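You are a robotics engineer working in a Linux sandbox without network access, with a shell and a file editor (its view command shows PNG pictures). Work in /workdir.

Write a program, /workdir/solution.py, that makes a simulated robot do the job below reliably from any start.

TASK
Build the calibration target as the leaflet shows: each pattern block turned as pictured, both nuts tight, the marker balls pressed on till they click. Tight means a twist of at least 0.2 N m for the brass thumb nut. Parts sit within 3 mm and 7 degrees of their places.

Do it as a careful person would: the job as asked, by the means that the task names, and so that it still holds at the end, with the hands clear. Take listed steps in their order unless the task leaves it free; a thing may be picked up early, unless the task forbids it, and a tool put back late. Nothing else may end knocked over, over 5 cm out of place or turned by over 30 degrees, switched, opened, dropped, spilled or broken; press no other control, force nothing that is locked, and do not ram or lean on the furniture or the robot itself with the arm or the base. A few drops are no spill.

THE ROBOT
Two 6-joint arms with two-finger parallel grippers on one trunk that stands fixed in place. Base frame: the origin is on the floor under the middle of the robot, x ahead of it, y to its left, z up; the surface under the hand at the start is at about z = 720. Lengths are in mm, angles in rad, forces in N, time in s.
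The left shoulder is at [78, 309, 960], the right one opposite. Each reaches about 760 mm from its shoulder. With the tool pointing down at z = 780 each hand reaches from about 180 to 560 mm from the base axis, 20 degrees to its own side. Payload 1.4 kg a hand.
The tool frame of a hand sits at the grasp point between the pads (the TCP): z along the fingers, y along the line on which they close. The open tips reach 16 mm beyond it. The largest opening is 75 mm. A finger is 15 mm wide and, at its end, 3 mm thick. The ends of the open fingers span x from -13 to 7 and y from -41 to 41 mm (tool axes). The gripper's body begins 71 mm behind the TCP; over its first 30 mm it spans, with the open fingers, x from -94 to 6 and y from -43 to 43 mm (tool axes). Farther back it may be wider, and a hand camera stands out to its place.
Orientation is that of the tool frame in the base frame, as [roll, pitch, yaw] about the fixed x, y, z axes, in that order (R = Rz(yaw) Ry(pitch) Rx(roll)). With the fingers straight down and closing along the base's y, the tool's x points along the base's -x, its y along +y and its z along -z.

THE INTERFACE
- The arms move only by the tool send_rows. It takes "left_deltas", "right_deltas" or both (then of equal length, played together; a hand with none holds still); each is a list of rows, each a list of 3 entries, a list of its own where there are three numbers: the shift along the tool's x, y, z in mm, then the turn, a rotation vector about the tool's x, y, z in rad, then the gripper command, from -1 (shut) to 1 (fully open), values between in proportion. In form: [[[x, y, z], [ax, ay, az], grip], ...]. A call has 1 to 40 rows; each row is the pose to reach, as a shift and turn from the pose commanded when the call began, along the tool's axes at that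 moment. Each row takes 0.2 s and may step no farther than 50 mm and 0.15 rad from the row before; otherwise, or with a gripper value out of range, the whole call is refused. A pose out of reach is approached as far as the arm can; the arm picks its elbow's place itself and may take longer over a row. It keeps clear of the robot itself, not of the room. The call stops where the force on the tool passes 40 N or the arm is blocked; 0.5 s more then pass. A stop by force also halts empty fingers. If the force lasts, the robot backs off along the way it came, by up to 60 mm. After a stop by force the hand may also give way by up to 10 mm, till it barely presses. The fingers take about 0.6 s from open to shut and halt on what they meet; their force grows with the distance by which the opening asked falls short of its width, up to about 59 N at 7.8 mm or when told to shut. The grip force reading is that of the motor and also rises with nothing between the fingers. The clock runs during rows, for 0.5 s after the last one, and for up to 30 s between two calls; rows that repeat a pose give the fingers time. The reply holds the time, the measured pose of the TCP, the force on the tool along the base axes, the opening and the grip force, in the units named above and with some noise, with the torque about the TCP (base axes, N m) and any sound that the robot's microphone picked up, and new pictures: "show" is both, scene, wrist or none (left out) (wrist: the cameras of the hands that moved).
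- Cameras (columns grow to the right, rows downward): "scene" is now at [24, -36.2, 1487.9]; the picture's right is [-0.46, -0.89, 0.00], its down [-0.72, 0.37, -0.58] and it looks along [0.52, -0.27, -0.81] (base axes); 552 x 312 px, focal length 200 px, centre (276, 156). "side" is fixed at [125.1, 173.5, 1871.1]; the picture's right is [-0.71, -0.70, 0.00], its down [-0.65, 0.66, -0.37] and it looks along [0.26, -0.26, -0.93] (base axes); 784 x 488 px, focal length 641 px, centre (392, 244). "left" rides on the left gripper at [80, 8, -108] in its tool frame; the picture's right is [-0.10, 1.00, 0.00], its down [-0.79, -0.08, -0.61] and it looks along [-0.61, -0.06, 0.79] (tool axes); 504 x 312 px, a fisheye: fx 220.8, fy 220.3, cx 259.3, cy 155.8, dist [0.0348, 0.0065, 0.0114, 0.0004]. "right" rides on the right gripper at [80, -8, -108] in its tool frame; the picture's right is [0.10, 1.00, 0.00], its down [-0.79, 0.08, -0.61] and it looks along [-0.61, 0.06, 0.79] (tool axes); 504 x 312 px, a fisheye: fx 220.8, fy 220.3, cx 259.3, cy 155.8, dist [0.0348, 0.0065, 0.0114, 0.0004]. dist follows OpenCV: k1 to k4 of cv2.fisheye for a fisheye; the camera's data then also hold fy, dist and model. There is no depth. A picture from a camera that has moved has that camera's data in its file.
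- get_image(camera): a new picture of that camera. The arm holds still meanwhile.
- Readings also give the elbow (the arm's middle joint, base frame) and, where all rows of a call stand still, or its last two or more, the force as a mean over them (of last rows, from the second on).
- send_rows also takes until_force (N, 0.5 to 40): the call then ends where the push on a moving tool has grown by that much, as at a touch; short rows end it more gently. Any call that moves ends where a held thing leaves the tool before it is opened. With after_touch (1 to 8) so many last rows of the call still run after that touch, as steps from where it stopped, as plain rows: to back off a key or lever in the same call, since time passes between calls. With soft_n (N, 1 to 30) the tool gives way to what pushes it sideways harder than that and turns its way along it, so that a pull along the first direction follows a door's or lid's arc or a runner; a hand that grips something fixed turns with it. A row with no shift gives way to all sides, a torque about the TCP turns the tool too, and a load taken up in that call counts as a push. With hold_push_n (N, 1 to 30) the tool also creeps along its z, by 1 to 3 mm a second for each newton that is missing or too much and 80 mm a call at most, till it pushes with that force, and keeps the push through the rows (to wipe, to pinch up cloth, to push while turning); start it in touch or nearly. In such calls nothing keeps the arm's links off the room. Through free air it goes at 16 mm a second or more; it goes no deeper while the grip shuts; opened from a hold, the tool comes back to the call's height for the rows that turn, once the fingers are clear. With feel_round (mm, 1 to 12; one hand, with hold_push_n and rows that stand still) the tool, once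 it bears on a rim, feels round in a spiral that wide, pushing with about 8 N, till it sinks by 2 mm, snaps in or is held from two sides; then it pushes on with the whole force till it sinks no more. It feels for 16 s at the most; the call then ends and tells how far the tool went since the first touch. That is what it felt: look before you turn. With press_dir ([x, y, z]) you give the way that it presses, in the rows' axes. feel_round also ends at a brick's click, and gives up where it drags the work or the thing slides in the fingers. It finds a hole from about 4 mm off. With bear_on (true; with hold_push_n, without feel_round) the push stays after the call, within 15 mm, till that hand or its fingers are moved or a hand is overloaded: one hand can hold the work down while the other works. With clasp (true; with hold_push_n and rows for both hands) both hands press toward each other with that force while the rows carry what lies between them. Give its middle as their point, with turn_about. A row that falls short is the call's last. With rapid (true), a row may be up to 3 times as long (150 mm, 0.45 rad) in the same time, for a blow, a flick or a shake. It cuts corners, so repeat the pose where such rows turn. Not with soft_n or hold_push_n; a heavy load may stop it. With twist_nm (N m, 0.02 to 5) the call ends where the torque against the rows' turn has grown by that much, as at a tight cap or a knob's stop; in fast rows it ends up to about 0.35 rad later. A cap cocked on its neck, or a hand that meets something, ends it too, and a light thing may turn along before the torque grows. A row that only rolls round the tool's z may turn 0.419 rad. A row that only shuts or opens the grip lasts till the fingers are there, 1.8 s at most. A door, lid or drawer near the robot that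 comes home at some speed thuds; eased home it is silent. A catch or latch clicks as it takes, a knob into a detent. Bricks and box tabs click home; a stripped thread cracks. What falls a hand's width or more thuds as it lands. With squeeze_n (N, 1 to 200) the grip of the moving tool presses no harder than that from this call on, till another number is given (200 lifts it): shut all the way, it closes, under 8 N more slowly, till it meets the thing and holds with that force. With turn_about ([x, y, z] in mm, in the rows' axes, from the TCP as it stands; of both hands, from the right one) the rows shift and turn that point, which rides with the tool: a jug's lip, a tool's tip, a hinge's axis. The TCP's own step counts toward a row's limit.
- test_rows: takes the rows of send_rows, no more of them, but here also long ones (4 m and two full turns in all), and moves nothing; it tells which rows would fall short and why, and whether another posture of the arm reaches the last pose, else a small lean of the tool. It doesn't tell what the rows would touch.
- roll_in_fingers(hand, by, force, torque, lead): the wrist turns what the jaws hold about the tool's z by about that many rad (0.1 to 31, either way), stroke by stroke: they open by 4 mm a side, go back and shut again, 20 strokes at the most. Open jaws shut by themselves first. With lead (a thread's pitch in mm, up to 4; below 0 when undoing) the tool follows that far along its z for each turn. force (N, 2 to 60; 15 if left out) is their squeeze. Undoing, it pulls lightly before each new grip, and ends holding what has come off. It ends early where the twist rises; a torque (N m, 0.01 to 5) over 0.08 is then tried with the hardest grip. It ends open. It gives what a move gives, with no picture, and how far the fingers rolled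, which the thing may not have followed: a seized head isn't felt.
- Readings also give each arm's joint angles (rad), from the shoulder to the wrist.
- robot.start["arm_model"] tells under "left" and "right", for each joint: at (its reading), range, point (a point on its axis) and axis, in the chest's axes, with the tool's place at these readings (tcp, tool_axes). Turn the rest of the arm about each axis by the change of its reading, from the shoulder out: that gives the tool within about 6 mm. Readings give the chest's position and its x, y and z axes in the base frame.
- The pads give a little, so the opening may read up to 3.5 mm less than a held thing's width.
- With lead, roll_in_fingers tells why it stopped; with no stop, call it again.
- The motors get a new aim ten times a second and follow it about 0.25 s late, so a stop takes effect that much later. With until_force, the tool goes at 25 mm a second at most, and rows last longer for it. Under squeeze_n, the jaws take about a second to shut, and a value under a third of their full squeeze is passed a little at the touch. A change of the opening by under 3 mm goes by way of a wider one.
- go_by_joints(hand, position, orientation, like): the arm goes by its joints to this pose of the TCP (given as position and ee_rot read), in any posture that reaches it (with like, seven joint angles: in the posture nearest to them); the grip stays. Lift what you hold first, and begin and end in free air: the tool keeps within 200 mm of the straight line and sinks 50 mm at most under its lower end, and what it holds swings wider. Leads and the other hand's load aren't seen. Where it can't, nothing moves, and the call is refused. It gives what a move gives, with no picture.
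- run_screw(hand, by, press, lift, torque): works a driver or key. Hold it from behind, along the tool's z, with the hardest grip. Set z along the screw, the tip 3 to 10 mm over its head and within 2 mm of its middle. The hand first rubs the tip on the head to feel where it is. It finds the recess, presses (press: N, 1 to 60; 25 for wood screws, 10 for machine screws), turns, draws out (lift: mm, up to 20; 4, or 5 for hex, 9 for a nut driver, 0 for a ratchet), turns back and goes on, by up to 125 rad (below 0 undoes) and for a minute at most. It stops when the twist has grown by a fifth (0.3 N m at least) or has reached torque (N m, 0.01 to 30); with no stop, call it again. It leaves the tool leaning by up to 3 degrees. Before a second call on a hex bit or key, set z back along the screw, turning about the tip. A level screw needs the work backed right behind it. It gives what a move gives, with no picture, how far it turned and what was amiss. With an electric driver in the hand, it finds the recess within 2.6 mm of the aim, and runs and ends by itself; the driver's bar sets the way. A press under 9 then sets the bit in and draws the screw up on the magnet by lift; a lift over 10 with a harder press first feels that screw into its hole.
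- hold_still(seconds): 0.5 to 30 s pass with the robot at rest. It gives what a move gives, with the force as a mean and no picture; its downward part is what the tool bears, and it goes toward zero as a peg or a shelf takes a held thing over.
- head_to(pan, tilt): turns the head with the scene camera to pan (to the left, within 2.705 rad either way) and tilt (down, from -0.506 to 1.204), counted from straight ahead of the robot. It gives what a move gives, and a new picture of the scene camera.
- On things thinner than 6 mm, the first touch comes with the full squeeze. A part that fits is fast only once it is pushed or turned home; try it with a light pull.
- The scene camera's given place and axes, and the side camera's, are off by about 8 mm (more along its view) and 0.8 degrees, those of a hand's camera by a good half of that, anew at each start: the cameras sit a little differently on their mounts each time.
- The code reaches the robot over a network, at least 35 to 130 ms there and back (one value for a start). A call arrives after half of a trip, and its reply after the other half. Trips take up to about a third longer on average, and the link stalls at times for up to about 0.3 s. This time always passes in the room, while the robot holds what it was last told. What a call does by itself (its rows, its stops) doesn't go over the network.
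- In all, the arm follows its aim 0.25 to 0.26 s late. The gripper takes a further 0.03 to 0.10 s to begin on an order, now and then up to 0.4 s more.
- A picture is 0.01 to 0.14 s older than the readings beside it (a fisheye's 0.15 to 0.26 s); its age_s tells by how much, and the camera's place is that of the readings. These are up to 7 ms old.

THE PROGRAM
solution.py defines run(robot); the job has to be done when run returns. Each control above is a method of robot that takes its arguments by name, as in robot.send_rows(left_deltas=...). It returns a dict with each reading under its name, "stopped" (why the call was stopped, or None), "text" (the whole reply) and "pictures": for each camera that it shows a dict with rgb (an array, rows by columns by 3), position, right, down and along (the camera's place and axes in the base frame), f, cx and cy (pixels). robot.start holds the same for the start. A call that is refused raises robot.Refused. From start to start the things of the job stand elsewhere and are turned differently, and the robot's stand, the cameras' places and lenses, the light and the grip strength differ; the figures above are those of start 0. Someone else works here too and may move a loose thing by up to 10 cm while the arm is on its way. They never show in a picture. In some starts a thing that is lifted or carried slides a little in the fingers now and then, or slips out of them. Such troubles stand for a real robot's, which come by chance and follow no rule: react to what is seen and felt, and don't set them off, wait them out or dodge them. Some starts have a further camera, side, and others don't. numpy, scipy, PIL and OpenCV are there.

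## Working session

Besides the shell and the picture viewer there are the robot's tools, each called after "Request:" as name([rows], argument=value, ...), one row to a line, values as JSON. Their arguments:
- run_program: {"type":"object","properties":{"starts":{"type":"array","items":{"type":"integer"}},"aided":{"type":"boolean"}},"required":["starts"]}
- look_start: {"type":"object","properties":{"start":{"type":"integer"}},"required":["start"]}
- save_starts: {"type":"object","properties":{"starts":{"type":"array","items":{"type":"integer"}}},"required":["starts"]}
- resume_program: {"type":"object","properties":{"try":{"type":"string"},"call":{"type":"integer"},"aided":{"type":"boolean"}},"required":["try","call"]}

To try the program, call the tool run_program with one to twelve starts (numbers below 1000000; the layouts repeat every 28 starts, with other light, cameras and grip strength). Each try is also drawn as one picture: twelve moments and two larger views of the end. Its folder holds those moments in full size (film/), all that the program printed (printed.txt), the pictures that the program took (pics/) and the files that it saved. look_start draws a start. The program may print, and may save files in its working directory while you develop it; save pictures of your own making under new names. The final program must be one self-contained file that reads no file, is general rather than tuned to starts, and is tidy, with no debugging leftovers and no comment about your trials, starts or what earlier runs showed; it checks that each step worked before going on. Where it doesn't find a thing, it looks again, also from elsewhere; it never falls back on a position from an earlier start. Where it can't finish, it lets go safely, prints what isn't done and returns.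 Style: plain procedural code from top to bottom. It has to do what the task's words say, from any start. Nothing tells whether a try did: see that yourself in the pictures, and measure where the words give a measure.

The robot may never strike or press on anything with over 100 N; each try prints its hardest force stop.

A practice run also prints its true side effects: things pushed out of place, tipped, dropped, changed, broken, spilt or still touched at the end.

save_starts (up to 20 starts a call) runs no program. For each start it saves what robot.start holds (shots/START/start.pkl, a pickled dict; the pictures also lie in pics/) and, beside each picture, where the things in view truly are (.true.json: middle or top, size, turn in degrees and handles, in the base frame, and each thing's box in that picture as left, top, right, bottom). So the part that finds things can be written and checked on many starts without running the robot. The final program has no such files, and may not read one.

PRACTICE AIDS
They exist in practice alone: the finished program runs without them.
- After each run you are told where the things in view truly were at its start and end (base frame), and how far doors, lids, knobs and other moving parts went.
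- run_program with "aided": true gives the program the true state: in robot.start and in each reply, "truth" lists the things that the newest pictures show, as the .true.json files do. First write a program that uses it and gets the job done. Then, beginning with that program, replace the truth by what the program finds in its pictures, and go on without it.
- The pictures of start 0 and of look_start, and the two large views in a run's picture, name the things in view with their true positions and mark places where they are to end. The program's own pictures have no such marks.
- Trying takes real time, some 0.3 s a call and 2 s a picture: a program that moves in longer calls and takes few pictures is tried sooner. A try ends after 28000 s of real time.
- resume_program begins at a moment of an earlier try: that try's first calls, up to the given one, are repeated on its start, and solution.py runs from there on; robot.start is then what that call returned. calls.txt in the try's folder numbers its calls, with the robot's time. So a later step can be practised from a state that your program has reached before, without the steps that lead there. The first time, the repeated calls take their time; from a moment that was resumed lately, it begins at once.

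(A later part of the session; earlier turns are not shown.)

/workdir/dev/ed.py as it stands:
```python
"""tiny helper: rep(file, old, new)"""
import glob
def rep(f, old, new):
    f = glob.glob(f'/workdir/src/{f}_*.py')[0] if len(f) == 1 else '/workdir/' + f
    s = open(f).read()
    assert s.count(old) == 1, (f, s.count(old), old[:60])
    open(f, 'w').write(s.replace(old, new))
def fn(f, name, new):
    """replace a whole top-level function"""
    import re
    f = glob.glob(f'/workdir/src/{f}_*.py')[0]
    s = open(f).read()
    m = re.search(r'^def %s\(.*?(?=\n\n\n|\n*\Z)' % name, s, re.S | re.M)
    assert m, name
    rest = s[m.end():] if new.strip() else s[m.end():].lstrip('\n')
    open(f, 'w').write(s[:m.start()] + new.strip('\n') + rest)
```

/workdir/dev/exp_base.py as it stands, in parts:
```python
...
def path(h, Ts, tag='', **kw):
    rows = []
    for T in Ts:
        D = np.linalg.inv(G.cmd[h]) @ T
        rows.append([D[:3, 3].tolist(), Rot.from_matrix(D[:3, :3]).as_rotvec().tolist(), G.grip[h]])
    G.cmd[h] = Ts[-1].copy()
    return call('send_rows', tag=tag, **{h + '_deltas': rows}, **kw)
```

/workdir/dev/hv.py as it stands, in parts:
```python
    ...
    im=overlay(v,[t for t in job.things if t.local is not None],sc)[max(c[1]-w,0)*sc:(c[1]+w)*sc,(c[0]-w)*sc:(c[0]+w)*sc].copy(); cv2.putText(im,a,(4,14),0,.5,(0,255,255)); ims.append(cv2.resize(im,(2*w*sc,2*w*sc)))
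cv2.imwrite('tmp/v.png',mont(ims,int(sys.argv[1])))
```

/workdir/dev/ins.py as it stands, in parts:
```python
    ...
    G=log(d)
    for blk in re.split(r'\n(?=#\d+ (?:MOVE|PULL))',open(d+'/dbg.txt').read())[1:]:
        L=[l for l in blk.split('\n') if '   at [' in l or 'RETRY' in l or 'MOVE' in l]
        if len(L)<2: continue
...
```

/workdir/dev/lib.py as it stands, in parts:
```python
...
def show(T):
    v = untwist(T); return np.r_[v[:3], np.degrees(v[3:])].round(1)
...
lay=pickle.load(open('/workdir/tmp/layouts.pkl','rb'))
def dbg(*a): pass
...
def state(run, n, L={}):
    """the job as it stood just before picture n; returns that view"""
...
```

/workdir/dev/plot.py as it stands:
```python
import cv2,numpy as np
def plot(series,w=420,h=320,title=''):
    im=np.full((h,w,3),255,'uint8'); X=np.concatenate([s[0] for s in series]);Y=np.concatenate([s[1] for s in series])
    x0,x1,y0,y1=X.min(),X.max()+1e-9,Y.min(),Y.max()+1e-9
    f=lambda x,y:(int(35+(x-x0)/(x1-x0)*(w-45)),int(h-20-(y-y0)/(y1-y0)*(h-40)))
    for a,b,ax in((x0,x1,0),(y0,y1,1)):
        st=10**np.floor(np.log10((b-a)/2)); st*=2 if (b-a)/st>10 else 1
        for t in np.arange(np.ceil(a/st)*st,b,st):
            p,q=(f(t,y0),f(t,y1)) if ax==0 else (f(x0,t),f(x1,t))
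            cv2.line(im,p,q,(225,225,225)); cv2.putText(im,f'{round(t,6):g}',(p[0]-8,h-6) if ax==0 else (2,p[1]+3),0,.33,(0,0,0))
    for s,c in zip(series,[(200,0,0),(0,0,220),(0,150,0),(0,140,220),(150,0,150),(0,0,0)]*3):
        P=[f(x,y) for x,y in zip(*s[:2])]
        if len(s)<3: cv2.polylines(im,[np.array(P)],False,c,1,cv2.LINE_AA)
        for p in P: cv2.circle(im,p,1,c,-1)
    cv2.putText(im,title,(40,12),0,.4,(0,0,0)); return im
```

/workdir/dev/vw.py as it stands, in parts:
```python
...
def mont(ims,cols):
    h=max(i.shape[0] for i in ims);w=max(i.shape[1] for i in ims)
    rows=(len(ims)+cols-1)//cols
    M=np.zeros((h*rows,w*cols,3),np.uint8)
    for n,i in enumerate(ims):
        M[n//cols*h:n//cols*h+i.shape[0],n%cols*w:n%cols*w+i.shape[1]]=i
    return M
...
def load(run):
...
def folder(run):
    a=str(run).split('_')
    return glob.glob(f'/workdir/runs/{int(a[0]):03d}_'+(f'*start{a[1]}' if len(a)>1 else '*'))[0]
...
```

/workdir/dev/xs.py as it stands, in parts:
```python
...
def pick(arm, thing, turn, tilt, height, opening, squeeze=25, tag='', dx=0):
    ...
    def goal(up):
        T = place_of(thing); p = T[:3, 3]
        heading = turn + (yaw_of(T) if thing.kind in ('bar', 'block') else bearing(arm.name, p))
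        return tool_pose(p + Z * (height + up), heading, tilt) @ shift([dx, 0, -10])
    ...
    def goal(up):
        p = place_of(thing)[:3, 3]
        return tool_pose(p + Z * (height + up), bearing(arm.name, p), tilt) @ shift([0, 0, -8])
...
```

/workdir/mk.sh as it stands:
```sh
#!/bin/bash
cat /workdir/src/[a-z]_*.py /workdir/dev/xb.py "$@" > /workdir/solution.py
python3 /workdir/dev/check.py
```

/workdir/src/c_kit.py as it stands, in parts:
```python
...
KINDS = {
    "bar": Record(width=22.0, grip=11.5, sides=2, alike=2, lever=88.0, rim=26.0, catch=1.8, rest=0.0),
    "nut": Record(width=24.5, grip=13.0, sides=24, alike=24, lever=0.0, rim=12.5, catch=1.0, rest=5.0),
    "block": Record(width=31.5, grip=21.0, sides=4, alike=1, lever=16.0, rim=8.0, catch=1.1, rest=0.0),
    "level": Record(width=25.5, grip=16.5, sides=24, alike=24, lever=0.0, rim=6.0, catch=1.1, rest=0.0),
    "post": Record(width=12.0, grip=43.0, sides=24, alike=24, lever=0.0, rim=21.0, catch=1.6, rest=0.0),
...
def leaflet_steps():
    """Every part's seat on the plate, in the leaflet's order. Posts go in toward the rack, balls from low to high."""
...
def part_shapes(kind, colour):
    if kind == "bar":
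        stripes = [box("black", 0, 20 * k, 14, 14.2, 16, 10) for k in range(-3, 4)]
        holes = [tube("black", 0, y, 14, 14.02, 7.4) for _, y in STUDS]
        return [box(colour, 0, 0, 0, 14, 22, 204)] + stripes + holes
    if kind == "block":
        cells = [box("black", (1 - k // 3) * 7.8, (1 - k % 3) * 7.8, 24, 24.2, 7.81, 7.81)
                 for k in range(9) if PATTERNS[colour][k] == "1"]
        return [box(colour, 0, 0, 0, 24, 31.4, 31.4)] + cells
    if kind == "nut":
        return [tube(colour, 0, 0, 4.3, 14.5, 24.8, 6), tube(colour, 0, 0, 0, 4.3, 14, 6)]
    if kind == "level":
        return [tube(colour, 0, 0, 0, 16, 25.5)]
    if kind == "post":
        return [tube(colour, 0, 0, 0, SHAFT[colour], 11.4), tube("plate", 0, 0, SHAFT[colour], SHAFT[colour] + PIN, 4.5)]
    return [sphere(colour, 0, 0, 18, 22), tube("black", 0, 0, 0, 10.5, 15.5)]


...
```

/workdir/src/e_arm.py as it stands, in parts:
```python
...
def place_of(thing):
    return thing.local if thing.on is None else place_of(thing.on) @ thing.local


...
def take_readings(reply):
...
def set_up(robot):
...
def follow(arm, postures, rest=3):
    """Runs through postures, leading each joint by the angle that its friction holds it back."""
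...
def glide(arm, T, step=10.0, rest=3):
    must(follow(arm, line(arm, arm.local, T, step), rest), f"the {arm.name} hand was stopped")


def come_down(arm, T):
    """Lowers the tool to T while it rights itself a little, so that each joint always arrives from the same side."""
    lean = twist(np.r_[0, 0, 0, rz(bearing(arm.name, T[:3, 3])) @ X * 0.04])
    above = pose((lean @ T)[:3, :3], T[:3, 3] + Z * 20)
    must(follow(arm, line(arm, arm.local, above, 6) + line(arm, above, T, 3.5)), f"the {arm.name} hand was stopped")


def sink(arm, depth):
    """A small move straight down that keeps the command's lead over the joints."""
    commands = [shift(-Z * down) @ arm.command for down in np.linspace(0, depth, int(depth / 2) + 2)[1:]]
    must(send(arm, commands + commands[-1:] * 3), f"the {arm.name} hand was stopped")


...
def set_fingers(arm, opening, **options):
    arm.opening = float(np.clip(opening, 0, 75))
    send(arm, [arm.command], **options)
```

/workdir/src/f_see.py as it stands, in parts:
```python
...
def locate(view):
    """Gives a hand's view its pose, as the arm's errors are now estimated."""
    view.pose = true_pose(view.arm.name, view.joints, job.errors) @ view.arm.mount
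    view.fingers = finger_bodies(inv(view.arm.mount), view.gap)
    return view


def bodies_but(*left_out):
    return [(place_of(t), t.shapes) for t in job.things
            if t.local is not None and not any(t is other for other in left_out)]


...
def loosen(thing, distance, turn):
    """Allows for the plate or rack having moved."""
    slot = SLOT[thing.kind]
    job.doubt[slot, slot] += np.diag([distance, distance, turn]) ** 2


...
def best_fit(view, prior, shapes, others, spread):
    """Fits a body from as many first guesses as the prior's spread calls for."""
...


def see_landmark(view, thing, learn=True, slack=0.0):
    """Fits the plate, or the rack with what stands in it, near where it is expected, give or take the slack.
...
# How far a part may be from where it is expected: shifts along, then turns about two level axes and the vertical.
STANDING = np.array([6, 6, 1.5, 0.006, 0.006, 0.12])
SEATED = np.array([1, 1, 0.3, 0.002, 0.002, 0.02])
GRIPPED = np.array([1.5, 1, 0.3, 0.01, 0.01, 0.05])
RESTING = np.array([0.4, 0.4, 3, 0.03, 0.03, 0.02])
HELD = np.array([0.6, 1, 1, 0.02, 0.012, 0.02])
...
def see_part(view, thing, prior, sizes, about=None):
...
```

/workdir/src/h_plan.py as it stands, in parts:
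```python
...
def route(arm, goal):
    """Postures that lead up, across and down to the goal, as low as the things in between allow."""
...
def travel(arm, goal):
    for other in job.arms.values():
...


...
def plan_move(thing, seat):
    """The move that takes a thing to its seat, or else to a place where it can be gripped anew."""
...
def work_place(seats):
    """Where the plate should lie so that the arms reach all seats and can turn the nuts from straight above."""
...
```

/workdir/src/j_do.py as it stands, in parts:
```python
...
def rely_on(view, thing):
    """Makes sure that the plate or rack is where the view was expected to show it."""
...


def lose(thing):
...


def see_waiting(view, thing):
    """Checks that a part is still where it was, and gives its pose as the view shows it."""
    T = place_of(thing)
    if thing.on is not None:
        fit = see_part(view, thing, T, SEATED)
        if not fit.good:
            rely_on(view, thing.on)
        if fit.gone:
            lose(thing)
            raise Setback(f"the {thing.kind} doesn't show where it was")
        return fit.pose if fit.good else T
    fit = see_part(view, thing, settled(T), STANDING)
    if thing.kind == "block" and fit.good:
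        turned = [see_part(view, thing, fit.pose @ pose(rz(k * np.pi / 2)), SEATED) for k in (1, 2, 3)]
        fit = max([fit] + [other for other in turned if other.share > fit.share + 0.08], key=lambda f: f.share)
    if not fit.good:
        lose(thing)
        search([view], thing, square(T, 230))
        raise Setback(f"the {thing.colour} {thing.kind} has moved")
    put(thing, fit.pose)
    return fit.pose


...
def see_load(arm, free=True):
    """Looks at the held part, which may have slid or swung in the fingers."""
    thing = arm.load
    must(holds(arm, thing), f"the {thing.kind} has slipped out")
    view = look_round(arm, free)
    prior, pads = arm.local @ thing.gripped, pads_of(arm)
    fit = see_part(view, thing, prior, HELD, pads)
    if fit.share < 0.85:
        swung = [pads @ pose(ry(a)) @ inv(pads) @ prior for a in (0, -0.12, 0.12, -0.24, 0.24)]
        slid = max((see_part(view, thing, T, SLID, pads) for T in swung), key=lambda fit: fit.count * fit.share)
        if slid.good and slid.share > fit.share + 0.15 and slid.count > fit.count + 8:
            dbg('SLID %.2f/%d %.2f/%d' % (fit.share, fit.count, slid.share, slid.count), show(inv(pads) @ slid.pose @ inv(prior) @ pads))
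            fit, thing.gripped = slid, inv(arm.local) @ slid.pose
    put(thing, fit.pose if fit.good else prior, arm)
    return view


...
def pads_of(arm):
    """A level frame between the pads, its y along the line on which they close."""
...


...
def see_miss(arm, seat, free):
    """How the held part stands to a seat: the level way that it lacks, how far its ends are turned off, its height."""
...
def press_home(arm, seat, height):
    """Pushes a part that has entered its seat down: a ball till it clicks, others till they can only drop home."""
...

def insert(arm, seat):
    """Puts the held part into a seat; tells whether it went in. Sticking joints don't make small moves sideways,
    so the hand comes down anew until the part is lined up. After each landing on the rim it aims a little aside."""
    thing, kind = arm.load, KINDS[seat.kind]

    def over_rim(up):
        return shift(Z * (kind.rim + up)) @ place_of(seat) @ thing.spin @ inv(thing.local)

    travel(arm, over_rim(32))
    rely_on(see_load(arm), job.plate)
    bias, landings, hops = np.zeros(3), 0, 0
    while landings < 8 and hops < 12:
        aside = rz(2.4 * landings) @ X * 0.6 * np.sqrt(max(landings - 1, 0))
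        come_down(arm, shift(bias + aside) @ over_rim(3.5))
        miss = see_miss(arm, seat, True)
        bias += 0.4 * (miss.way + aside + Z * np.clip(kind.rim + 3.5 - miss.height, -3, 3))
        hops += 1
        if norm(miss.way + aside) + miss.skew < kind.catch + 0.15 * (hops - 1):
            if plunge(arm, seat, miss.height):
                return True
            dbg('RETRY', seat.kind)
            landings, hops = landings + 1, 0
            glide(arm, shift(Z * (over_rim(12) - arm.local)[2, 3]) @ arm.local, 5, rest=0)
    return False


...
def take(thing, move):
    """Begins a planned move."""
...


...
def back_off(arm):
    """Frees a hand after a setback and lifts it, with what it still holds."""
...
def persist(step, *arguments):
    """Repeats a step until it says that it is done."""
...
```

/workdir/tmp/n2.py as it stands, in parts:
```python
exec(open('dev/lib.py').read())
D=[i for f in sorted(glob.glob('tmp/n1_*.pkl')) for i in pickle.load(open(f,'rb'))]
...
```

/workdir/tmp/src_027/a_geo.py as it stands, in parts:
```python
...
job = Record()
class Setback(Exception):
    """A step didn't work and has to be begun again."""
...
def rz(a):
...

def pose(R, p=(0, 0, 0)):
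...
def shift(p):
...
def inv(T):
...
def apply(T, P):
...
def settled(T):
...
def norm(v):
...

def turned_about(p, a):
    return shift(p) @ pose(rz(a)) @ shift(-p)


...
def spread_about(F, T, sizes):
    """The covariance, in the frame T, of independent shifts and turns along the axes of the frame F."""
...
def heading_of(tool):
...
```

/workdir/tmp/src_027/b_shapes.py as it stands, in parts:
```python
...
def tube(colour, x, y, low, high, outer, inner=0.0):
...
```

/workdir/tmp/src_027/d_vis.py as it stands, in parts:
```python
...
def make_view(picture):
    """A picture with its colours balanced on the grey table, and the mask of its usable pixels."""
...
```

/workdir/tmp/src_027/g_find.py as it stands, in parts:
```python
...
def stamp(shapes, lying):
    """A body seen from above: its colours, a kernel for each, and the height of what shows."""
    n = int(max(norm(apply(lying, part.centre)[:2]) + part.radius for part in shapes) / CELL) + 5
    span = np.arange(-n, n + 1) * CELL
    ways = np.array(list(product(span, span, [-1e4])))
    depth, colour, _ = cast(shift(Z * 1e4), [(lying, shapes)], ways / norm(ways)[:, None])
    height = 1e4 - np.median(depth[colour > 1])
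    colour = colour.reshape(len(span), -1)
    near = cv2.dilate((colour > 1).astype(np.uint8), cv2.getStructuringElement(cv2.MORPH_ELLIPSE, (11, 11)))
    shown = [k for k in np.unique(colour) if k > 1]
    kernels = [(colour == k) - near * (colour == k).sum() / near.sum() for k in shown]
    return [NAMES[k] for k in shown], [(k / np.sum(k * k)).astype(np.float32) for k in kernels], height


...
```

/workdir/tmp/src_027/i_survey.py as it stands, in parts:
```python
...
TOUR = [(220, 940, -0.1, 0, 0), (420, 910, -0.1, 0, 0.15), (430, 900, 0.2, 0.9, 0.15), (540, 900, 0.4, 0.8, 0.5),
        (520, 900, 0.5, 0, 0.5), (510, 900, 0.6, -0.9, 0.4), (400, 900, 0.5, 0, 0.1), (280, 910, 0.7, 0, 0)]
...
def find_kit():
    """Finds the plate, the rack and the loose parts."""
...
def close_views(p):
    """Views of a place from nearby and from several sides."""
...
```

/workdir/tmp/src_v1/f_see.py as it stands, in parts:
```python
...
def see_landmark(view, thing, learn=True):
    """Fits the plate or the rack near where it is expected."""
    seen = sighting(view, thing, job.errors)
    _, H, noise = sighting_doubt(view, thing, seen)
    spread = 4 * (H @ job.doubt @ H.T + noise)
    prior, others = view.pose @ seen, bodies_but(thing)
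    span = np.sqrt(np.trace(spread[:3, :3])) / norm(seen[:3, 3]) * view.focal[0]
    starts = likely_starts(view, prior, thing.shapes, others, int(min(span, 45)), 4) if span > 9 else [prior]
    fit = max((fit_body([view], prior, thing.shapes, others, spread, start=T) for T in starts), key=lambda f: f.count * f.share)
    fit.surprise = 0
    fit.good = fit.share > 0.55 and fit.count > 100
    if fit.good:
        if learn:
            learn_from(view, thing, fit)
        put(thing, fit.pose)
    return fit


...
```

```bash
cd /workdir && rm tmp/n1_*.pkl; cat > tmp/n1.py <<'EOF'
exec(open('dev/lib.py').read())
import re
def fit(v,shapes,others,prior,sizes,about=None):
    about=shift(prior[:3,3]) if about is None else about
    return best_fit(v,prior,shapes,others,spread_about(about,prior,np.array(sizes)))
nut=lambda d=24.8,lo=4.3,hi=14.5,hole=0:[tube('brass',0,0,lo,hi,d,6),tube('brass',0,0,0,lo,14,6)]+([tube('black',0,0,hi,hi+.02,hole)] if hole else [])
def chain(i,kind,shapes,racked,seats,zs,GR):
    T=i[0][2]
    for v,A,T0,o,_ in i[:2]: T=fit(v,shapes,o,T0,SEATED).pose if racked else fit(v,shapes,o,settled(T),[6,6,zs,.006,.006,.12]).pose
    v,A,_,o,_=i[2]; T=shift(-A[:3,1]*apply(inv(A)@T,Z*KINDS[kind].grip)[1])@T; T=fit(v,shapes,o,T,GR+[.01,.01,.05],pads_of(v.arm)).pose; G=inv(A)@T
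    v,A,_,o,P=i[3]; f=fit(v,shapes,o,A@G,HELD,pads_of(v.arm))
    e=min(((f.pose-P@s)[:3,3] for s in seats),key=norm); return rz(-heading_of(A))@e
out={}
for run in sys.argv[1:]:
    for blk in re.split(r'\n(?=#\d+ (?:MOVE|PULL))',open(folder(run)+'/dbg.txt').read())[1:]:
        L=blk.split('\n')
        if 'MOVE' not in L[0] or 'SETBACK' in blk or '   at [' not in blk or 'SLID' in blk or 'MOVE ball' in blk: continue
        kind=L[0].split()[2]
        num=lambda l:int(l.split()[0][1:])
        g=[num(l) for l in L if 'gripped' in l][0]; hov=sorted({num(l) for l in L if '     '+kind in l and num(l)>num(L[0])})[:2]; last=[num(l) for l in L if '   at [' in l][-1]
        v=state(run,last); idx=[t is v.arm.load for t in job.things].index(True); item=[]
        for n in hov+[g,last]:
            v=state(run,n)
            for lm in (job.rack,job.plate):
                if norm((place_of(lm)-v.arm.local)[:3,3])<330: loosen(lm,.3,.002); see_landmark(v,lm,n in hov)
            t=job.things[idx]
            if n==hov[0]: racked=t.on is not None
            item.append((v,v.arm.local,place_of(t),bodies_but(t),place_of(job.plate)))
        seats=[s.local for s in leaflet_steps() if s.kind==kind]
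        models={'':t.shapes}
        if kind=='nut': models={'14':nut(25,4,14,6.6),'14.5':nut(24.8,4.3,14.5,6.6)}
        for m,shapes in models.items():
            for zs,GR in ((1.5,[1.5,1,.3]),(3,[1.5,1,.3]),(1.5,[1,1,1]),(3,[1,1,1]),(3,[2,1,2]),(3,[.5,1,.5])):
                out.setdefault((kind+m,zs,tuple(GR)),[]).append(chain(item,kind,shapes,racked,seats,zs,GR))
pickle.dump(out,open(f'tmp/n1_{sys.argv[1]}.pkl','wb'))
EOF
export OMP_NUM_THREADS=1 OPENBLAS_NUM_THREADS=1; (for s in 27_4 27_5 27_12 27_15 27_8 30_119 30_121; do python3 tmp/n1.py $s; done & for s in 27_16 27_20 27_22 27_25 27_27 30_130 30_135; do python3 tmp/n1.py $s; done; wait)
python3 - <<'EOF'
import pickle,glob,numpy as np
np.set_printoptions(precision=2,suppress=True)
O={}
for f in glob.glob('/workdir/tmp/n1_*.pkl'):
    for k,v in pickle.load(open(f,'rb')).items(): O.setdefault(k,[]).extend(v)
for k in sorted(O): print(*k,len(O[k]),np.mean(O[k],0),np.std(O[k],0))
EOF
```

```text
bar 1.5 (1, 1, 1) 13 [ 2.24  0.03 -0.34] [5.03 0.59 0.45]
bar 1.5 (1.5, 1, 0.3) 13 [ 2.25  0.04 -0.35] [5.04 0.59 0.45]
bar 3 (0.5, 1, 0.5) 13 [ 2.25  0.04 -0.34] [5.03 0.59 0.45]
bar 3 (1, 1, 1) 13 [ 2.24  0.03 -0.34] [5.03 0.59 0.45]
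bar 3 (1.5, 1, 0.3) 13 [ 2.25  0.03 -0.34] [5.05 0.59 0.45]
bar 3 (2, 1, 2) 13 [ 2.24  0.03 -0.33] [5.03 0.59 0.45]
block 1.5 (1, 1, 1) 67 [-0.06  0.03 -0.32] [0.76 0.33 0.72]
block 1.5 (1.5, 1, 0.3) 67 [ 0.09  0.05 -0.39] [0.77 0.33 0.72]
block 3 (0.5, 1, 0.5) 67 [ 0.15  0.07 -0.45] [0.85 0.33 0.81]
block 3 (1, 1, 1) 67 [ 0.17  0.07 -0.46] [0.74 0.32 0.76]
block 3 (1.5, 1, 0.3) 67 [ 0.42  0.11 -0.6 ] [0.82 0.33 0.81]
block 3 (2, 1, 2) 67 [ 0.17  0.08 -0.45] [0.63 0.31 0.73]
level 1.5 (1, 1, 1) 12 [-0.24  0.19  0.95] [1.06 0.26 0.7 ]
level 1.5 (1.5, 1, 0.3) 12 [-0.15  0.2   0.86] [1.06 0.27 0.71]
level 3 (0.5, 1, 0.5) 12 [0.18 0.23 0.7 ] [0.92 0.26 0.62]
level 3 (1, 1, 1) 12 [0.15 0.23 0.72] [0.9  0.25 0.61]
level 3 (1.5, 1, 0.3) 12 [0.38 0.25 0.58] [0.81 0.26 0.55]
level 3 (2, 1, 2) 12 [0.06 0.21 0.79] [0.85 0.26 0.58]
nut14 1.5 (1, 1, 1) 24 [ 0.02 -0.26  6.1 ] [0.64 0.2  0.39]
nut14 1.5 (1.5, 1, 0.3) 24 [ 0.01 -0.26  6.09] [0.78 0.19 0.5 ]
nut14 3 (0.5, 1, 0.5) 24 [ 1.21 -0.16  5.24] [0.55 0.17 0.41]
nut14 3 (1, 1, 1) 24 [ 1.09 -0.17  5.32] [0.55 0.17 0.41]
nut14 3 (1.5, 1, 0.3) 24 [ 1.42 -0.15  5.09] [0.69 0.17 0.5 ]
nut14 3 (2, 1, 2) 24 [ 0.75 -0.2   5.56] [0.59 0.18 0.44]
nut14.5 1.5 (1, 1, 1) 24 [-0.31 -0.28  5.89] [0.63 0.21 0.37]
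nut14.5 1.5 (1.5, 1, 0.3) 24 [-0.46 -0.3   5.98] [0.8  0.21 0.48]
nut14.5 3 (0.5, 1, 0.5) 24 [ 0.88 -0.19  5.03] [0.54 0.19 0.38]
nut14.5 3 (1, 1, 1) 24 [ 0.8  -0.2   5.08] [0.53 0.19 0.38]
nut14.5 3 (1.5, 1, 0.3) 24 [ 1.01 -0.18  4.94] [0.67 0.19 0.47]
nut14.5 3 (2, 1, 2) 24 [ 0.56 -0.22  5.25] [0.55 0.19 0.4 ]
post 1.5 (1, 1, 1) 75 [ 0.36 -0.09 -0.34] [0.79 0.23 0.84]
post 1.5 (1.5, 1, 0.3) 75 [ 0.04 -0.07 -0.08] [0.99 0.24 0.83]
post 3 (0.5, 1, 0.5) 75 [ 0.41 -0.09 -0.25] [0.8  0.24 0.87]
post 3 (1, 1, 1) 75 [ 0.36 -0.09 -0.34] [0.79 0.23 0.84]
post 3 (1.5, 1, 0.3) 75 [ 0.04 -0.07 -0.08] [0.99 0.24 0.83]
post 3 (2, 1, 2) 75 [ 0.29 -0.08 -0.35] [0.79 0.24 0.83]
```

```bash
cd /workdir && cat > tmp/e6.py <<'EOF'
import sys; sys.path.insert(0,'dev')
from ed import *
rep('c','tube(colour, 0, 0, 0, 4.3, 14, 6)]','tube(colour, 0, 0, 0, 4.3, 14, 6), tube("black", 0, 0, 14.5, 14.52, 6.6)]')
rep('f','STANDING = np.array([6, 6, 1.5,','STANDING = np.array([6, 6, 2,')
rep('f','GRIPPED = np.array([1.5, 1, 0.3,','GRIPPED = np.array([1.5, 1, 1.5,')
fn('a','turned_about','')
rep('j','if fit.share < 0.85:','if free and fit.share < 0.85:')
rep('j','if slid.good and slid.share > fit.share + 0.15 and','if slid.share > max(fit.share + 0.15, 0.6) and')
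rep('j','''    if thing.kind == "block" and fit.good:
        turned = [see_part(view, thing, fit.pose @ pose(rz(k * np.pi / 2)), SEATED) for k in (1, 2, 3)]
        fit = max([fit] + [other for other in turned if other.share > fit.share + 0.08], key=lambda f: f.share)
''','''    if fit.good:
        rivals = [see_part(view, thing, fit.pose @ change, SEATED) for change in LOOK_ALIKES.get(thing.kind, [])]
        fit = max([fit] + [rival for rival in rivals if rival.share > fit.share + 0.05], key=lambda fit: fit.share)
''')
rep('j','''def see_waiting(''','''LOOK_ALIKES = {"block": [pose(rz(k * np.pi / 2)) for k in (1, 2, 3)], "bar": [shift(Y * 20), shift(-Y * 20)]}


def see_waiting(''')
fn('j','plunge','''
def over_rim(arm, seat, up):
    """The tool's pose with the held part so far above the rim of its seat."""
    return shift(Z * (KINDS[seat.kind].rim + up)) @ place_of(seat) @ arm.load.spin @ inv(arm.load.local)


def line_up(arm, seat, aside):
    """Holds the part just over its seat, so far aside. Sticking joints don't make small moves sideways,
    so the hand comes down anew until it is near enough."""
    kind, bias = KINDS[seat.kind], rz(heading_of(arm.local)) @ X
    for hops in range(12):
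        come_down(arm, shift(bias + aside) @ over_rim(arm, seat, 4))
        miss = see_miss(arm, seat, True)
        if norm(miss.way + aside) + miss.skew < kind.catch + 0.15 * hops:
            return miss
        bias += 0.4 * (miss.way + aside + Z * np.clip(kind.rim + 3.5 - miss.height, -3, 3))
    raise Setback(f"the {seat.kind} doesn't line up")


def plunge(arm, seat, miss):
    """Lowers a part that is lined up. If it lands on the rim, tells how it stands there."""
    rim, job.sounds = KINDS[seat.kind].rim, ""
    for beyond in (4.5, 3, 3):
        sink(arm, max(miss.height - rim, 0) + beyond)
        miss = see_miss(arm, seat, False)
        if miss.height < rim - 3 or "snap" in job.sounds:
            return None if press_home(arm, seat, miss.height) else miss
    return miss
''')
fn('j','insert','''
def insert(arm, seat):
    """Puts the held part into a seat; tells whether it went in. The part may truly lie a little off where it is seen,
    mostly along the line of sight: each landing on the rim rules out some of these errors."""
    travel(arm, over_rim(arm, seat, 32))
    rely_on(see_load(arm), job.plate)
    errors = np.array(list(product(np.linspace(-5, 5, 41), np.linspace(-2, 2, 17), [0])))
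    odds = np.exp(-norm(errors / [1.2, 0.4, 1]))
    errors = errors @ rz(heading_of(arm.local)).T
    for _ in range(8):
        landing = plunge(arm, seat, line_up(arm, seat, -errors[odds.argmax()]))
        if landing is None:
            return True
        odds *= 1 - 0.8 * np.exp(-(norm(errors - landing.way) / KINDS[seat.kind].catch) ** 2)
        dbg('RETRY', seat.kind, -errors[odds.argmax()])
        glide(arm, shift(Z * (over_rim(arm, seat, 12) - arm.local)[2, 3]) @ arm.local, 5, rest=0)
    return False
''')
EOF
python3 tmp/e6.py; cat > dev/x16.py <<'EOF'

# dev: drop every part on its way and take close views
def close_views2(p):
    return close_views(p)
def build():
    find_kit(); job.seats = leaflet_steps(); persist(place_plate, work_place(job.seats))
    rng = np.random.default_rng(int(job.reply['clock'] * 10))
    order = [s for s in job.seats if s.kind != 'bar']; order = [order[k] for k in rng.permutation(len(order))]
    order.sort(key=lambda s: s.kind == 'ball')
    if rng.random() < .7: persist(seat_part, job.seats[0])
    else: order.append(job.seats[0])
    for seat in order:
        try:
            move = plan_move(seat.part, seat)
            if move.cost == np.inf: continue
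            take(seat.part, move); arm = move.pick.arm; thing = seat.part
            r = route(arm, over_rim(arm, move.goal, 32) if move.goal.on else shift(Z * 40) @ move.goal.local @ thing.spin @ inv(thing.local))
            follow(arm, r[:int(len(r) * rng.uniform(.3, 1.1)) + 1], rest=0)
            set_fingers(arm, arm.gap + 10); lose(thing); arm.load = None; back_off(arm)
            dbg('DROP', [t is thing for t in job.things].index(True), thing.kind, thing.colour, show(thing.last))
            close_views(thing.last[:3, 3]); dbg('VIEWED')
        except Setback as why:
            dbg('SETBACK', why)
            for arm in job.arms.values(): back_off(arm); set_fingers(arm, 60); arm.load and lose(arm.load); arm.load = None
EOF
./mk.sh dev/x16.py
```

```text
unused ['close_views2', 'finger_shapes', 'os', 'sys']
attributes never set {'default_rng', 'permutation', 'uniform', 'keep'}
```

Request:
run_program(starts=[112,113,122,136])

```text
start 112: the program ran to its end; ended at 1986 s after 937 calls; force stops 0; side effects: none; picture: runs/031_start112/film.png
truly, at the start (base frame, mm): green pattern block middle [347.0, -465.0, 732.0], turned 56.0 degrees; white pattern block middle [650.0, -399.0, 732.0], turned 141.0 degrees; orange pattern block middle [371.0, -94.0, 732.0], turned -137.0 degrees; purple pattern block middle [461.0, -332.0, 732.0], turned -144.0 degrees; yellow pattern block middle [353.0, -226.0, 732.0], turned 154.0 degrees; striped scale bar middle [311.0, 26.0, 727.0], turned 96.0 degrees; round bubble level middle [518.0, -382.0, 729.0], turned 163.0 degrees; blue marker post middle [594.0, 195.0, 773.0], turned -2.0 degrees; red marker post middle [597.0, 301.0, 761.0], turned -2.0 degrees; black marker post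 middle [590.0, 89.0, 786.0], turned -2.0 degrees; red marker post middle [596.0, 248.0, 761.0], turned -2.0 degrees; blue marker post middle [592.0, 142.0, 773.0], turned -2.0 degrees; brass thumb nut middle [348.0, -158.0, 728.0], turned -36.0 degrees; brass thumb nut middle [561.0, -293.0, 728.0], turned -4.0 degrees; marker ball middle [534.0, 303.0, 744.0], turned -2.0 degrees; marker ball middle [532.0, 250.0, 744.0], turned -2.0 degrees
truly, at the end (base frame, mm): green pattern block middle [393.0, -30.0, 755.0], turned -90.0 degrees; white pattern block middle [395.0, -99.0, 755.0], turned -11.0 degrees; orange pattern block middle [415.0, -331.0, 732.0], turned -143.0 degrees; purple pattern block middle [446.0, -292.0, 732.0], turned -134.0 degrees; yellow pattern block middle [355.0, -311.0, 732.0], turned -91.0 degrees; striped scale bar middle [280.0, 4.0, 727.0], turned 90.0 degrees; round bubble level middle [450.0, -167.0, 743.0], turned -7.0 degrees; blue marker post middle [387.0, 55.0, 726.0], turned -154.0 degrees; red marker post middle [535.0, 213.0, 736.0], turned -80.0 degrees; black marker post middle [546.0, -176.0, 737.0], turned -179.0 degrees; red marker post middle [616.0, -68.0, 726.0], turned -109.0 degrees; blue marker post middle [485.0, -10.0, 777.0], turned -4.0 degrees; brass thumb nut middle [413.0, -179.0, 742.0], turned -162.0 degrees; brass thumb nut middle [561.0, -293.0, 728.0], turned -4.0 degrees; marker ball middle [546.0, 38.0, 734.0], turned -32.0 degrees; marker ball middle [334.0, 60.0, 734.0], turned -44.0 degrees
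setback: the brass nut isn't to be found
setback: the brass nut isn't to be found
setback: the brass nut isn't to be found
setback: the brass nut isn't to be found
setback: the brass nut isn't to be found
setback: the brass nut isn't to be found

start 113: the program ran to its end; ended at 1503 s after 720 calls; force stops 0; side effects: none; picture: runs/031_start113/film.png
truly, at the start (base frame, mm): green pattern block middle [396.0, -400.0, 732.0], turned 96.0 degrees; white pattern block middle [384.0, 83.0, 732.0], turned -109.0 degrees; orange pattern block middle [559.0, -202.0, 732.0], turned 65.0 degrees; purple pattern block middle [360.0, 17.0, 732.0], turned -13.0 degrees; yellow pattern block middle [378.0, -80.0, 732.0], turned 101.0 degrees; striped scale bar middle [291.0, -199.0, 727.0], turned -94.0 degrees; round bubble level middle [559.0, -320.0, 729.0], turned -122.0 degrees; blue marker post middle [490.0, 319.0, 773.0], turned 16.0 degrees; red marker post middle [460.0, 421.0, 761.0], turned 16.0 degrees; black marker post middle [520.0, 217.0, 786.0], turned 16.0 degrees; red marker post middle [475.0, 370.0, 761.0], turned 16.0 degrees; blue marker post middle [505.0, 268.0, 773.0], turned 16.0 degrees; brass thumb nut middle [507.0, -255.0, 728.0], turned -74.0 degrees; brass thumb nut middle [477.0, -201.0, 728.0], turned -43.0 degrees; marker ball middle [399.0, 403.0, 744.0], turned 16.0 degrees; marker ball middle [414.0, 352.0, 744.0], turned 16.0 degrees
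truly, at the end (base frame, mm): green pattern block middle [378.0, 79.0, 755.0], turned -93.0 degrees; white pattern block middle [349.0, 184.0, 732.0], turned -90.0 degrees; orange pattern block middle [542.0, -221.0, 732.0], turned 71.0 degrees; purple pattern block middle [403.0, -50.0, 755.0], turned -91.0 degrees; yellow pattern block middle [435.0, -235.0, 736.0], turned -1.0 degrees; striped scale bar middle [425.0, -5.0, 741.0], turned -91.0 degrees; round bubble level middle [494.0, -35.0, 747.0], turned -116.0 degrees; blue marker post middle [523.0, 243.0, 773.0], turned 6.0 degrees; red marker post middle [590.0, 208.0, 726.0], turned 55.0 degrees; black marker post middle [580.0, 215.0, 739.0], turned 143.0 degrees; red marker post middle [500.0, 53.0, 765.0], turned -40.0 degrees; blue marker post middle [548.0, 80.0, 733.0], turned -93.0 degrees; brass thumb nut middle [451.0, -62.0, 746.0], turned 114.0 degrees; brass thumb nut middle [438.0, -125.0, 742.0], turned -33.0 degrees; marker ball middle [501.0, 231.0, 744.0], turned -8.0 degrees; marker ball middle [426.0, 334.0, 744.0], turned 13.0 degrees
setback: the brass nut isn't to be found
setback: the brass nut isn't to be found
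setback: the brass nut isn't to be found
setback: the white block has moved

start 122: the program ran to its end; ended at 1083 s after 531 calls; force stops 0; side effects: none; picture: runs/031_start122/film.png
truly, at the start (base frame, mm): green pattern block middle [350.0, 167.0, 732.0], turned -118.0 degrees; white pattern block middle [268.0, -211.0, 732.0], turned 115.0 degrees; orange pattern block middle [579.0, -323.0, 732.0], turned -170.0 degrees; purple pattern block middle [505.0, 229.0, 732.0], turned 126.0 degrees; yellow pattern block middle [581.0, -155.0, 732.0], turned 170.0 degrees; striped scale bar middle [335.0, -8.0, 727.0], turned -118.0 degrees; round bubble level middle [521.0, -239.0, 729.0], turned -43.0 degrees; blue marker post middle [386.0, 369.0, 773.0], turned -9.0 degrees; red marker post middle [402.0, 474.0, 761.0], turned -9.0 degrees; black marker post middle [370.0, 264.0, 786.0], turned -9.0 degrees; red marker post middle [394.0, 421.0, 761.0], turned -9.0 degrees; blue marker post middle [378.0, 317.0, 773.0], turned -9.0 degrees; brass thumb nut middle [464.0, -268.0, 728.0], turned -77.0 degrees; brass thumb nut middle [502.0, -120.0, 728.0], turned -154.0 degrees; marker ball middle [339.0, 483.0, 744.0], turned -9.0 degrees; marker ball middle [331.0, 431.0, 744.0], turned -9.0 degrees
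truly, at the end (base frame, mm): green pattern block middle [350.0, 167.0, 732.0], turned -118.0 degrees; white pattern block middle [268.0, -211.0, 732.0], turned 115.0 degrees; orange pattern block middle [579.0, -323.0, 732.0], turned -170.0 degrees; purple pattern block middle [505.0, 229.0, 732.0], turned 126.0 degrees; yellow pattern block middle [581.0, -155.0, 732.0], turned 170.0 degrees; striped scale bar middle [292.0, 6.0, 727.0], turned -89.0 degrees; round bubble level middle [521.0, -239.0, 729.0], turned -43.0 degrees; blue marker post middle [386.0, 369.0, 773.0], turned -9.0 degrees; red marker post middle [402.0, 474.0, 761.0], turned -9.0 degrees; black marker post middle [370.0, 264.0, 786.0], turned -9.0 degrees; red marker post middle [394.0, 421.0, 761.0], turned -9.0 degrees; blue marker post middle [378.0, 317.0, 773.0], turned -9.0 degrees; brass thumb nut middle [464.0, -268.0, 728.0], turned -77.0 degrees; brass thumb nut middle [502.0, -120.0, 728.0], turned -154.0 degrees; marker ball middle [339.0, 483.0, 744.0], turned -9.0 degrees; marker ball middle [331.0, 431.0, 744.0], turned -9.0 degrees
setback: the brass nut isn't to be found
setback: the brass nut isn't to be found
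setback: the brass nut isn't to be found
setback: the brass nut isn't to be found
setback: the brass nut isn't to be found
setback: the brass nut isn't to be found
setback: the brass nut isn't to be found
setback: the brass nut isn't to be found
stopped: too many setbacks
not done: white bar, brass nut, brass nut, green block, white block, orange block, purple block, yellow block, lime level, blue post, red post, black post, red post, blue post, pearl ball, pearl ball, pearl ball, pearl ball, pearl ball

start 136: the program ran to its end; ended at 1090 s after 531 calls; force stops 0; side effects: none; picture: runs/031_start136/film.png
truly, at the start (base frame, mm): green pattern block middle [549.0, -279.0, 732.0], turned -151.0 degrees; white pattern block middle [421.0, -117.0, 732.0], turned 115.0 degrees; orange pattern block middle [341.0, -249.0, 732.0], turned 24.0 degrees; purple pattern block middle [620.0, -233.0, 732.0], turned 139.0 degrees; yellow pattern block middle [530.0, -208.0, 732.0], turned -82.0 degrees; striped scale bar middle [381.0, 38.0, 727.0], turned 87.0 degrees; round bubble level middle [464.0, -57.0, 729.0], turned 44.0 degrees; blue marker post middle [459.0, 388.0, 773.0], turned 4.0 degrees; red marker post middle [452.0, 494.0, 761.0], turned 4.0 degrees; black marker post middle [466.0, 282.0, 786.0], turned 4.0 degrees; red marker post middle [455.0, 441.0, 761.0], turned 4.0 degrees; blue marker post middle [462.0, 335.0, 773.0], turned 4.0 degrees; brass thumb nut middle [613.0, -322.0, 728.0], turned -118.0 degrees; brass thumb nut middle [315.0, -145.0, 728.0], turned -70.0 degrees; marker ball middle [388.0, 490.0, 744.0], turned 4.0 degrees; marker ball middle [391.0, 437.0, 744.0], turned 4.0 degrees
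truly, at the end (base frame, mm): green pattern block middle [549.0, -279.0, 732.0], turned -151.0 degrees; white pattern block middle [421.0, -117.0, 732.0], turned 115.0 degrees; orange pattern block middle [341.0, -249.0, 732.0], turned 24.0 degrees; purple pattern block middle [620.0, -233.0, 732.0], turned 139.0 degrees; yellow pattern block middle [530.0, -208.0, 732.0], turned -82.0 degrees; striped scale bar middle [293.0, 49.0, 727.0], turned 90.0 degrees; round bubble level middle [464.0, -57.0, 729.0], turned 44.0 degrees; blue marker post middle [459.0, 388.0, 773.0], turned 4.0 degrees; red marker post middle [452.0, 494.0, 761.0], turned 4.0 degrees; black marker post middle [466.0, 282.0, 786.0], turned 4.0 degrees; red marker post middle [455.0, 441.0, 761.0], turned 4.0 degrees; blue marker post middle [462.0, 335.0, 773.0], turned 4.0 degrees; brass thumb nut middle [613.0, -322.0, 728.0], turned -118.0 degrees; brass thumb nut middle [315.0, -145.0, 728.0], turned -70.0 degrees; marker ball middle [388.0, 490.0, 744.0], turned 4.0 degrees; marker ball middle [391.0, 437.0, 744.0], turned 4.0 degrees
setback: the brass nut isn't to be found
setback: the brass nut isn't to be found
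setback: the brass nut isn't to be found
setback: the brass nut isn't to be found
setback: the brass nut isn't to be found
setback: the brass nut isn't to be found
setback: the brass nut isn't to be found
setback: the brass nut isn't to be found
stopped: too many setbacks
not done: white bar, brass nut, brass nut, green block, white block, orange block, purple block, yellow block, lime level, blue post, red post, black post, red post, blue post, pearl ball, pearl ball, pearl ball, pearl ball, pearl ball
```

```bash
cd /workdir; cat dev/vw.py | head -40; cat > tmp/e7.py <<'EOF'
import sys; sys.path.insert(0,'dev')
from ed import *
rep('g','shown = [k for k in np.unique(colour) if k > 1]','shown = [k for k in np.unique(colour) if k > 1 and (colour == k).sum() > 0.14 * (colour > 1).sum()]')
EOF
python3 tmp/e7.py; cat > dev/replay.py <<'EOF'
"""replay.py RUN_START.. : find_kit on logged pictures, against the layout's truth"""
exec(open('dev/lib.py').read())
for run in sys.argv[1:]:
    L=[e for e in load(run)[:70]]; set_up(Record(start=L[0]['r'])); pos=[0]
    def nxt(name):
        while 1:
            pos[0]+=1; e=L[pos[0]]
            if 'left_position' in e['r']: take_readings(e['r'])
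            if e['name']==name: return e
    def head_view(*a): return make_view(nxt('head_to')['r']['pictures']['scene'])
    def tour(st):
        if st is not TOUR: print('SECOND TOUR'); return []
        out=[]
        for _ in range(16):
            e=nxt('get_image'); arm=job.arms[e['kw']['camera']]; v=make_view(e['r']['pictures'][arm.name]); v.arm,v.joints,v.gap=arm,arm.joints,arm.gap; out.append(locate(v))
        return out
    scores=[]
    def dbg(*a):
        if a[0]=='search': scores.append(a[1][:2]+a[2][0]+':'+'/'.join('%d'%(100*s) for s in a[3]))
    find_kit(); tr=lay[int(run.split('_')[1])%28][2]; worst=0
    for t in job.things[2:]:
        if t.kind=='ball': continue
        c=[x['centre'][:2] for x in tr if t.kind in x['name'] and (t.colour in x['name'] or t.kind in('bar','level'))]
        worst=max(worst,999 if t.local is None else min(norm(place_of(t)[:2,3]-x) for x in c))
    print(run,'worst %.0f'%worst,*scores,flush=True)
EOF
export OMP_NUM_THREADS=1 OPENBLAS_NUM_THREADS=1; python3 dev/replay.py 31_112 31_113 31_122 31_136 30_119 30_121 30_130 30_135 27_3 27_4 > tmp/o1 & python3 dev/replay.py 27_5 27_8 27_12 27_15 27_16 27_18 27_20 27_22 27_25 27_27 > tmp/o2; wait; cat tmp/o1 tmp/o2; grep -h DROP runs/031*/dbg.txt | wc -l
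```

```text
import pickle,cv2,numpy as np,sys,glob
def mont(ims,cols):
    h=max(i.shape[0] for i in ims);w=max(i.shape[1] for i in ims)
    rows=(len(ims)+cols-1)//cols
    M=np.zeros((h*rows,w*cols,3),np.uint8)
    for n,i in enumerate(ims):
        M[n//cols*h:n//cols*h+i.shape[0],n%cols*w:n%cols*w+i.shape[1]]=i
    return M
class Pic(dict):
    def __missing__(s,k):
        if k=='rgb': return cv2.imread(s['file'])[:,:,::-1].copy()
        raise KeyError(k)
def load(run):
    d=folder(run); f=open(d+'/log.pkl','rb'); L=[]
    while True:
        try: e=pickle.load(f)
        except Exception: break
        if isinstance(e,list): return e
        L.append(e)
    for c in ('left','right','scene','side'):
        es=[e for e in L if c in e['r'].get('pictures',{})]
        fs=sorted(glob.glob(f'{d}/pics/*_{c}.png'),key=lambda n:int(n.split('/')[-1].split('_')[0]))
        for e,n in zip(es,fs[max(0,len(fs)-len(es)):]): e['r']['pictures'][c]=Pic(e['r']['pictures'][c],file=n)
    return L
def folder(run):
    a=str(run).split('_')
    return glob.glob(f'/workdir/runs/{int(a[0]):03d}_'+(f'*start{a[1]}' if len(a)>1 else '*'))[0]
def pics(L):
    return [(i,c,p) for i,e in enumerate(L) for c,p in (e['r'].get('pictures') or {}).items()]
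31_112 worst 7 baw:33/19/18 blg:40 blo:28 blp:46 bly:44 blw:32 lel:63 nub:67/63 nub:63
31_113 worst 12 baw:28/17 blg:28 blo:25 blp:38 bly:31 blw:39 lel:61 nub:57/65 nub:57
31_122 worst 9 baw:31/20/18 blg:43 blo:33/5 blp:47 bly:45 blw:41 lel:62 nub:61/60 nub:60
31_136 worst 10 baw:36/21/21 blg:45 blo:33/5 blp:44 bly:45 blw:51 lel:61 nub:62/62 nub:62
30_119 worst 15 baw:35 blg:38 blo:34 blp:40 bly:28 blw:40 lel:60 nub:62/60 nub:60
30_121 worst 9 baw:31/19/17 blg:45 blo:18/5 blp:51 bly:42 blw:37 lel:59 nub:60/42 nub:42
30_130 worst 7 baw:39/20/23 blg:43 blo:28 blp:43 bly:24 blw:22 lel:56 nub:66/56 nub:56
30_135 worst 10 baw:36/20/20 blg:38 blo:22/4 blp:48 bly:45 blw:35 lel:62 nub:65/60 nub:60
27_3 worst 14 baw:24 blg:38 blo:22/12/4 blp:38 bly:34 blw:20 lel:59 nub:66/60 nub:60
27_4 worst 11 baw:38/21/19 blg:42 blo:31/14/6 blp:36 bly:35 blw:43 lel:60 nub:64/66 nub:64
27_5 worst 12 baw:32 blg:33 blo:13/5 blp:39 bly:32 blw:36 lel:65 nub:68/62 nub:62
27_8 worst 13 baw:33/19/20 blg:33 blo:32/5 blp:34 bly:33 blw:45 lel:54 nub:68/64 nub:64
27_12 worst 18 baw:33/19/20 blg:35 blo:35 blp:40 bly:37 blw:39 lel:54 nub:57/56 nub:56
27_15 worst 12 baw:42/25/24 blg:44 blo:40/6 blp:40 bly:43 blw:54 lel:64 nub:67/61 nub:61/15
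27_16 worst 9 baw:21/14 blg:32 blo:19 blp:44 bly:37 blw:37 lel:56 nub:56/56 nub:56
27_18 worst 10 baw:44/23/24 blg:42 blo:34 blp:42 bly:31 blw:22 lel:56 nub:67/57 nub:57
27_20 worst 13 baw:41/24/22 blg:47 blo:34 blp:34 bly:40 blw:43 lel:65 nub:64/56 nub:56
27_22 worst 5 baw:35/21/19 blg:41 blo:31/5 blp:50 bly:39 blw:43 lel:59 nub:55/56 nub:55
27_25 worst 13 baw:28/18/18 blg:43 blo:30/5 blp:39 bly:37 blw:38 lel:60 nub:59/61 nub:59
27_27 worst 12 baw:31/19/18 blg:44 blo:31 blp:45 bly:43 blw:36 lel:57 nub:67/65 nub:65
37
```

```bash
cd /workdir && cat > dev/drops.py <<'EOF'
exec(open('dev/lib.py').read())
def drops(run):
    L=load(run); txt=open(folder(run)+'/dbg.txt').read().split('\n'); out=[]
    for l in txt:
        if 'DROP' in l: a=l.split(); cur=(int(a[0][1:]),int(a[2]))
        if 'VIEWED' in l: out.append((cur[1],[n for n in range(cur[0]+1,int(l.split()[0][1:])+1) if L[n]['name']=='get_image']))
    return out
def get_views(run,ns):
    vs=[]
    for n in ns:
        v=state(run,n)
        for lm in (job.rack,job.plate):
            if norm((place_of(lm)-v.arm.local)[:3,3])<330: loosen(lm,.3,.002); see_landmark(v,lm,True)
        v.frames=[place_of(job.plate),place_of(job.rack)]; vs.append(v)
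    return vs
EOF
cat > tmp/d1.py <<'EOF'
exec(open('dev/drops.py').read())
ims=[]
run=sys.argv[1]
for k,(i,ns) in enumerate(drops(run)):
    v=state(run,ns[len(ns)//2]); t=job.things[i]
    im=np.clip(v.image[:215,75:435,::-1]*1.2,0,255).astype('uint8').copy(); cv2.putText(im,f'{k} {t.colour} {t.kind} h{t.last[2,3]-720:.0f} n{len(ns)}',(3,12),0,.45,(0,255,255)); ims.append(im)
cv2.imwrite('tmp/v.png',mont(ims,4))
EOF
python3 tmp/d1.py 31_113
```

```text
Traceback (most recent call last):
  File "/workdir/tmp/d1.py", line 6, in <module>
    im=np.clip(v.image[:215,75:435,::-1]*1.2,0,255).astype('uint8').copy(); cv2.putText(im,f'{k} {t.colour} {t.kind} h{t.last[2,3]-720:.0f} n{len(ns)}',(3,12),0,.45,(0,255,255)); ims.append(im)
                                                                                                                       ~~~~~~^^^^^
TypeError: 'NoneType' object is not subscriptable
```

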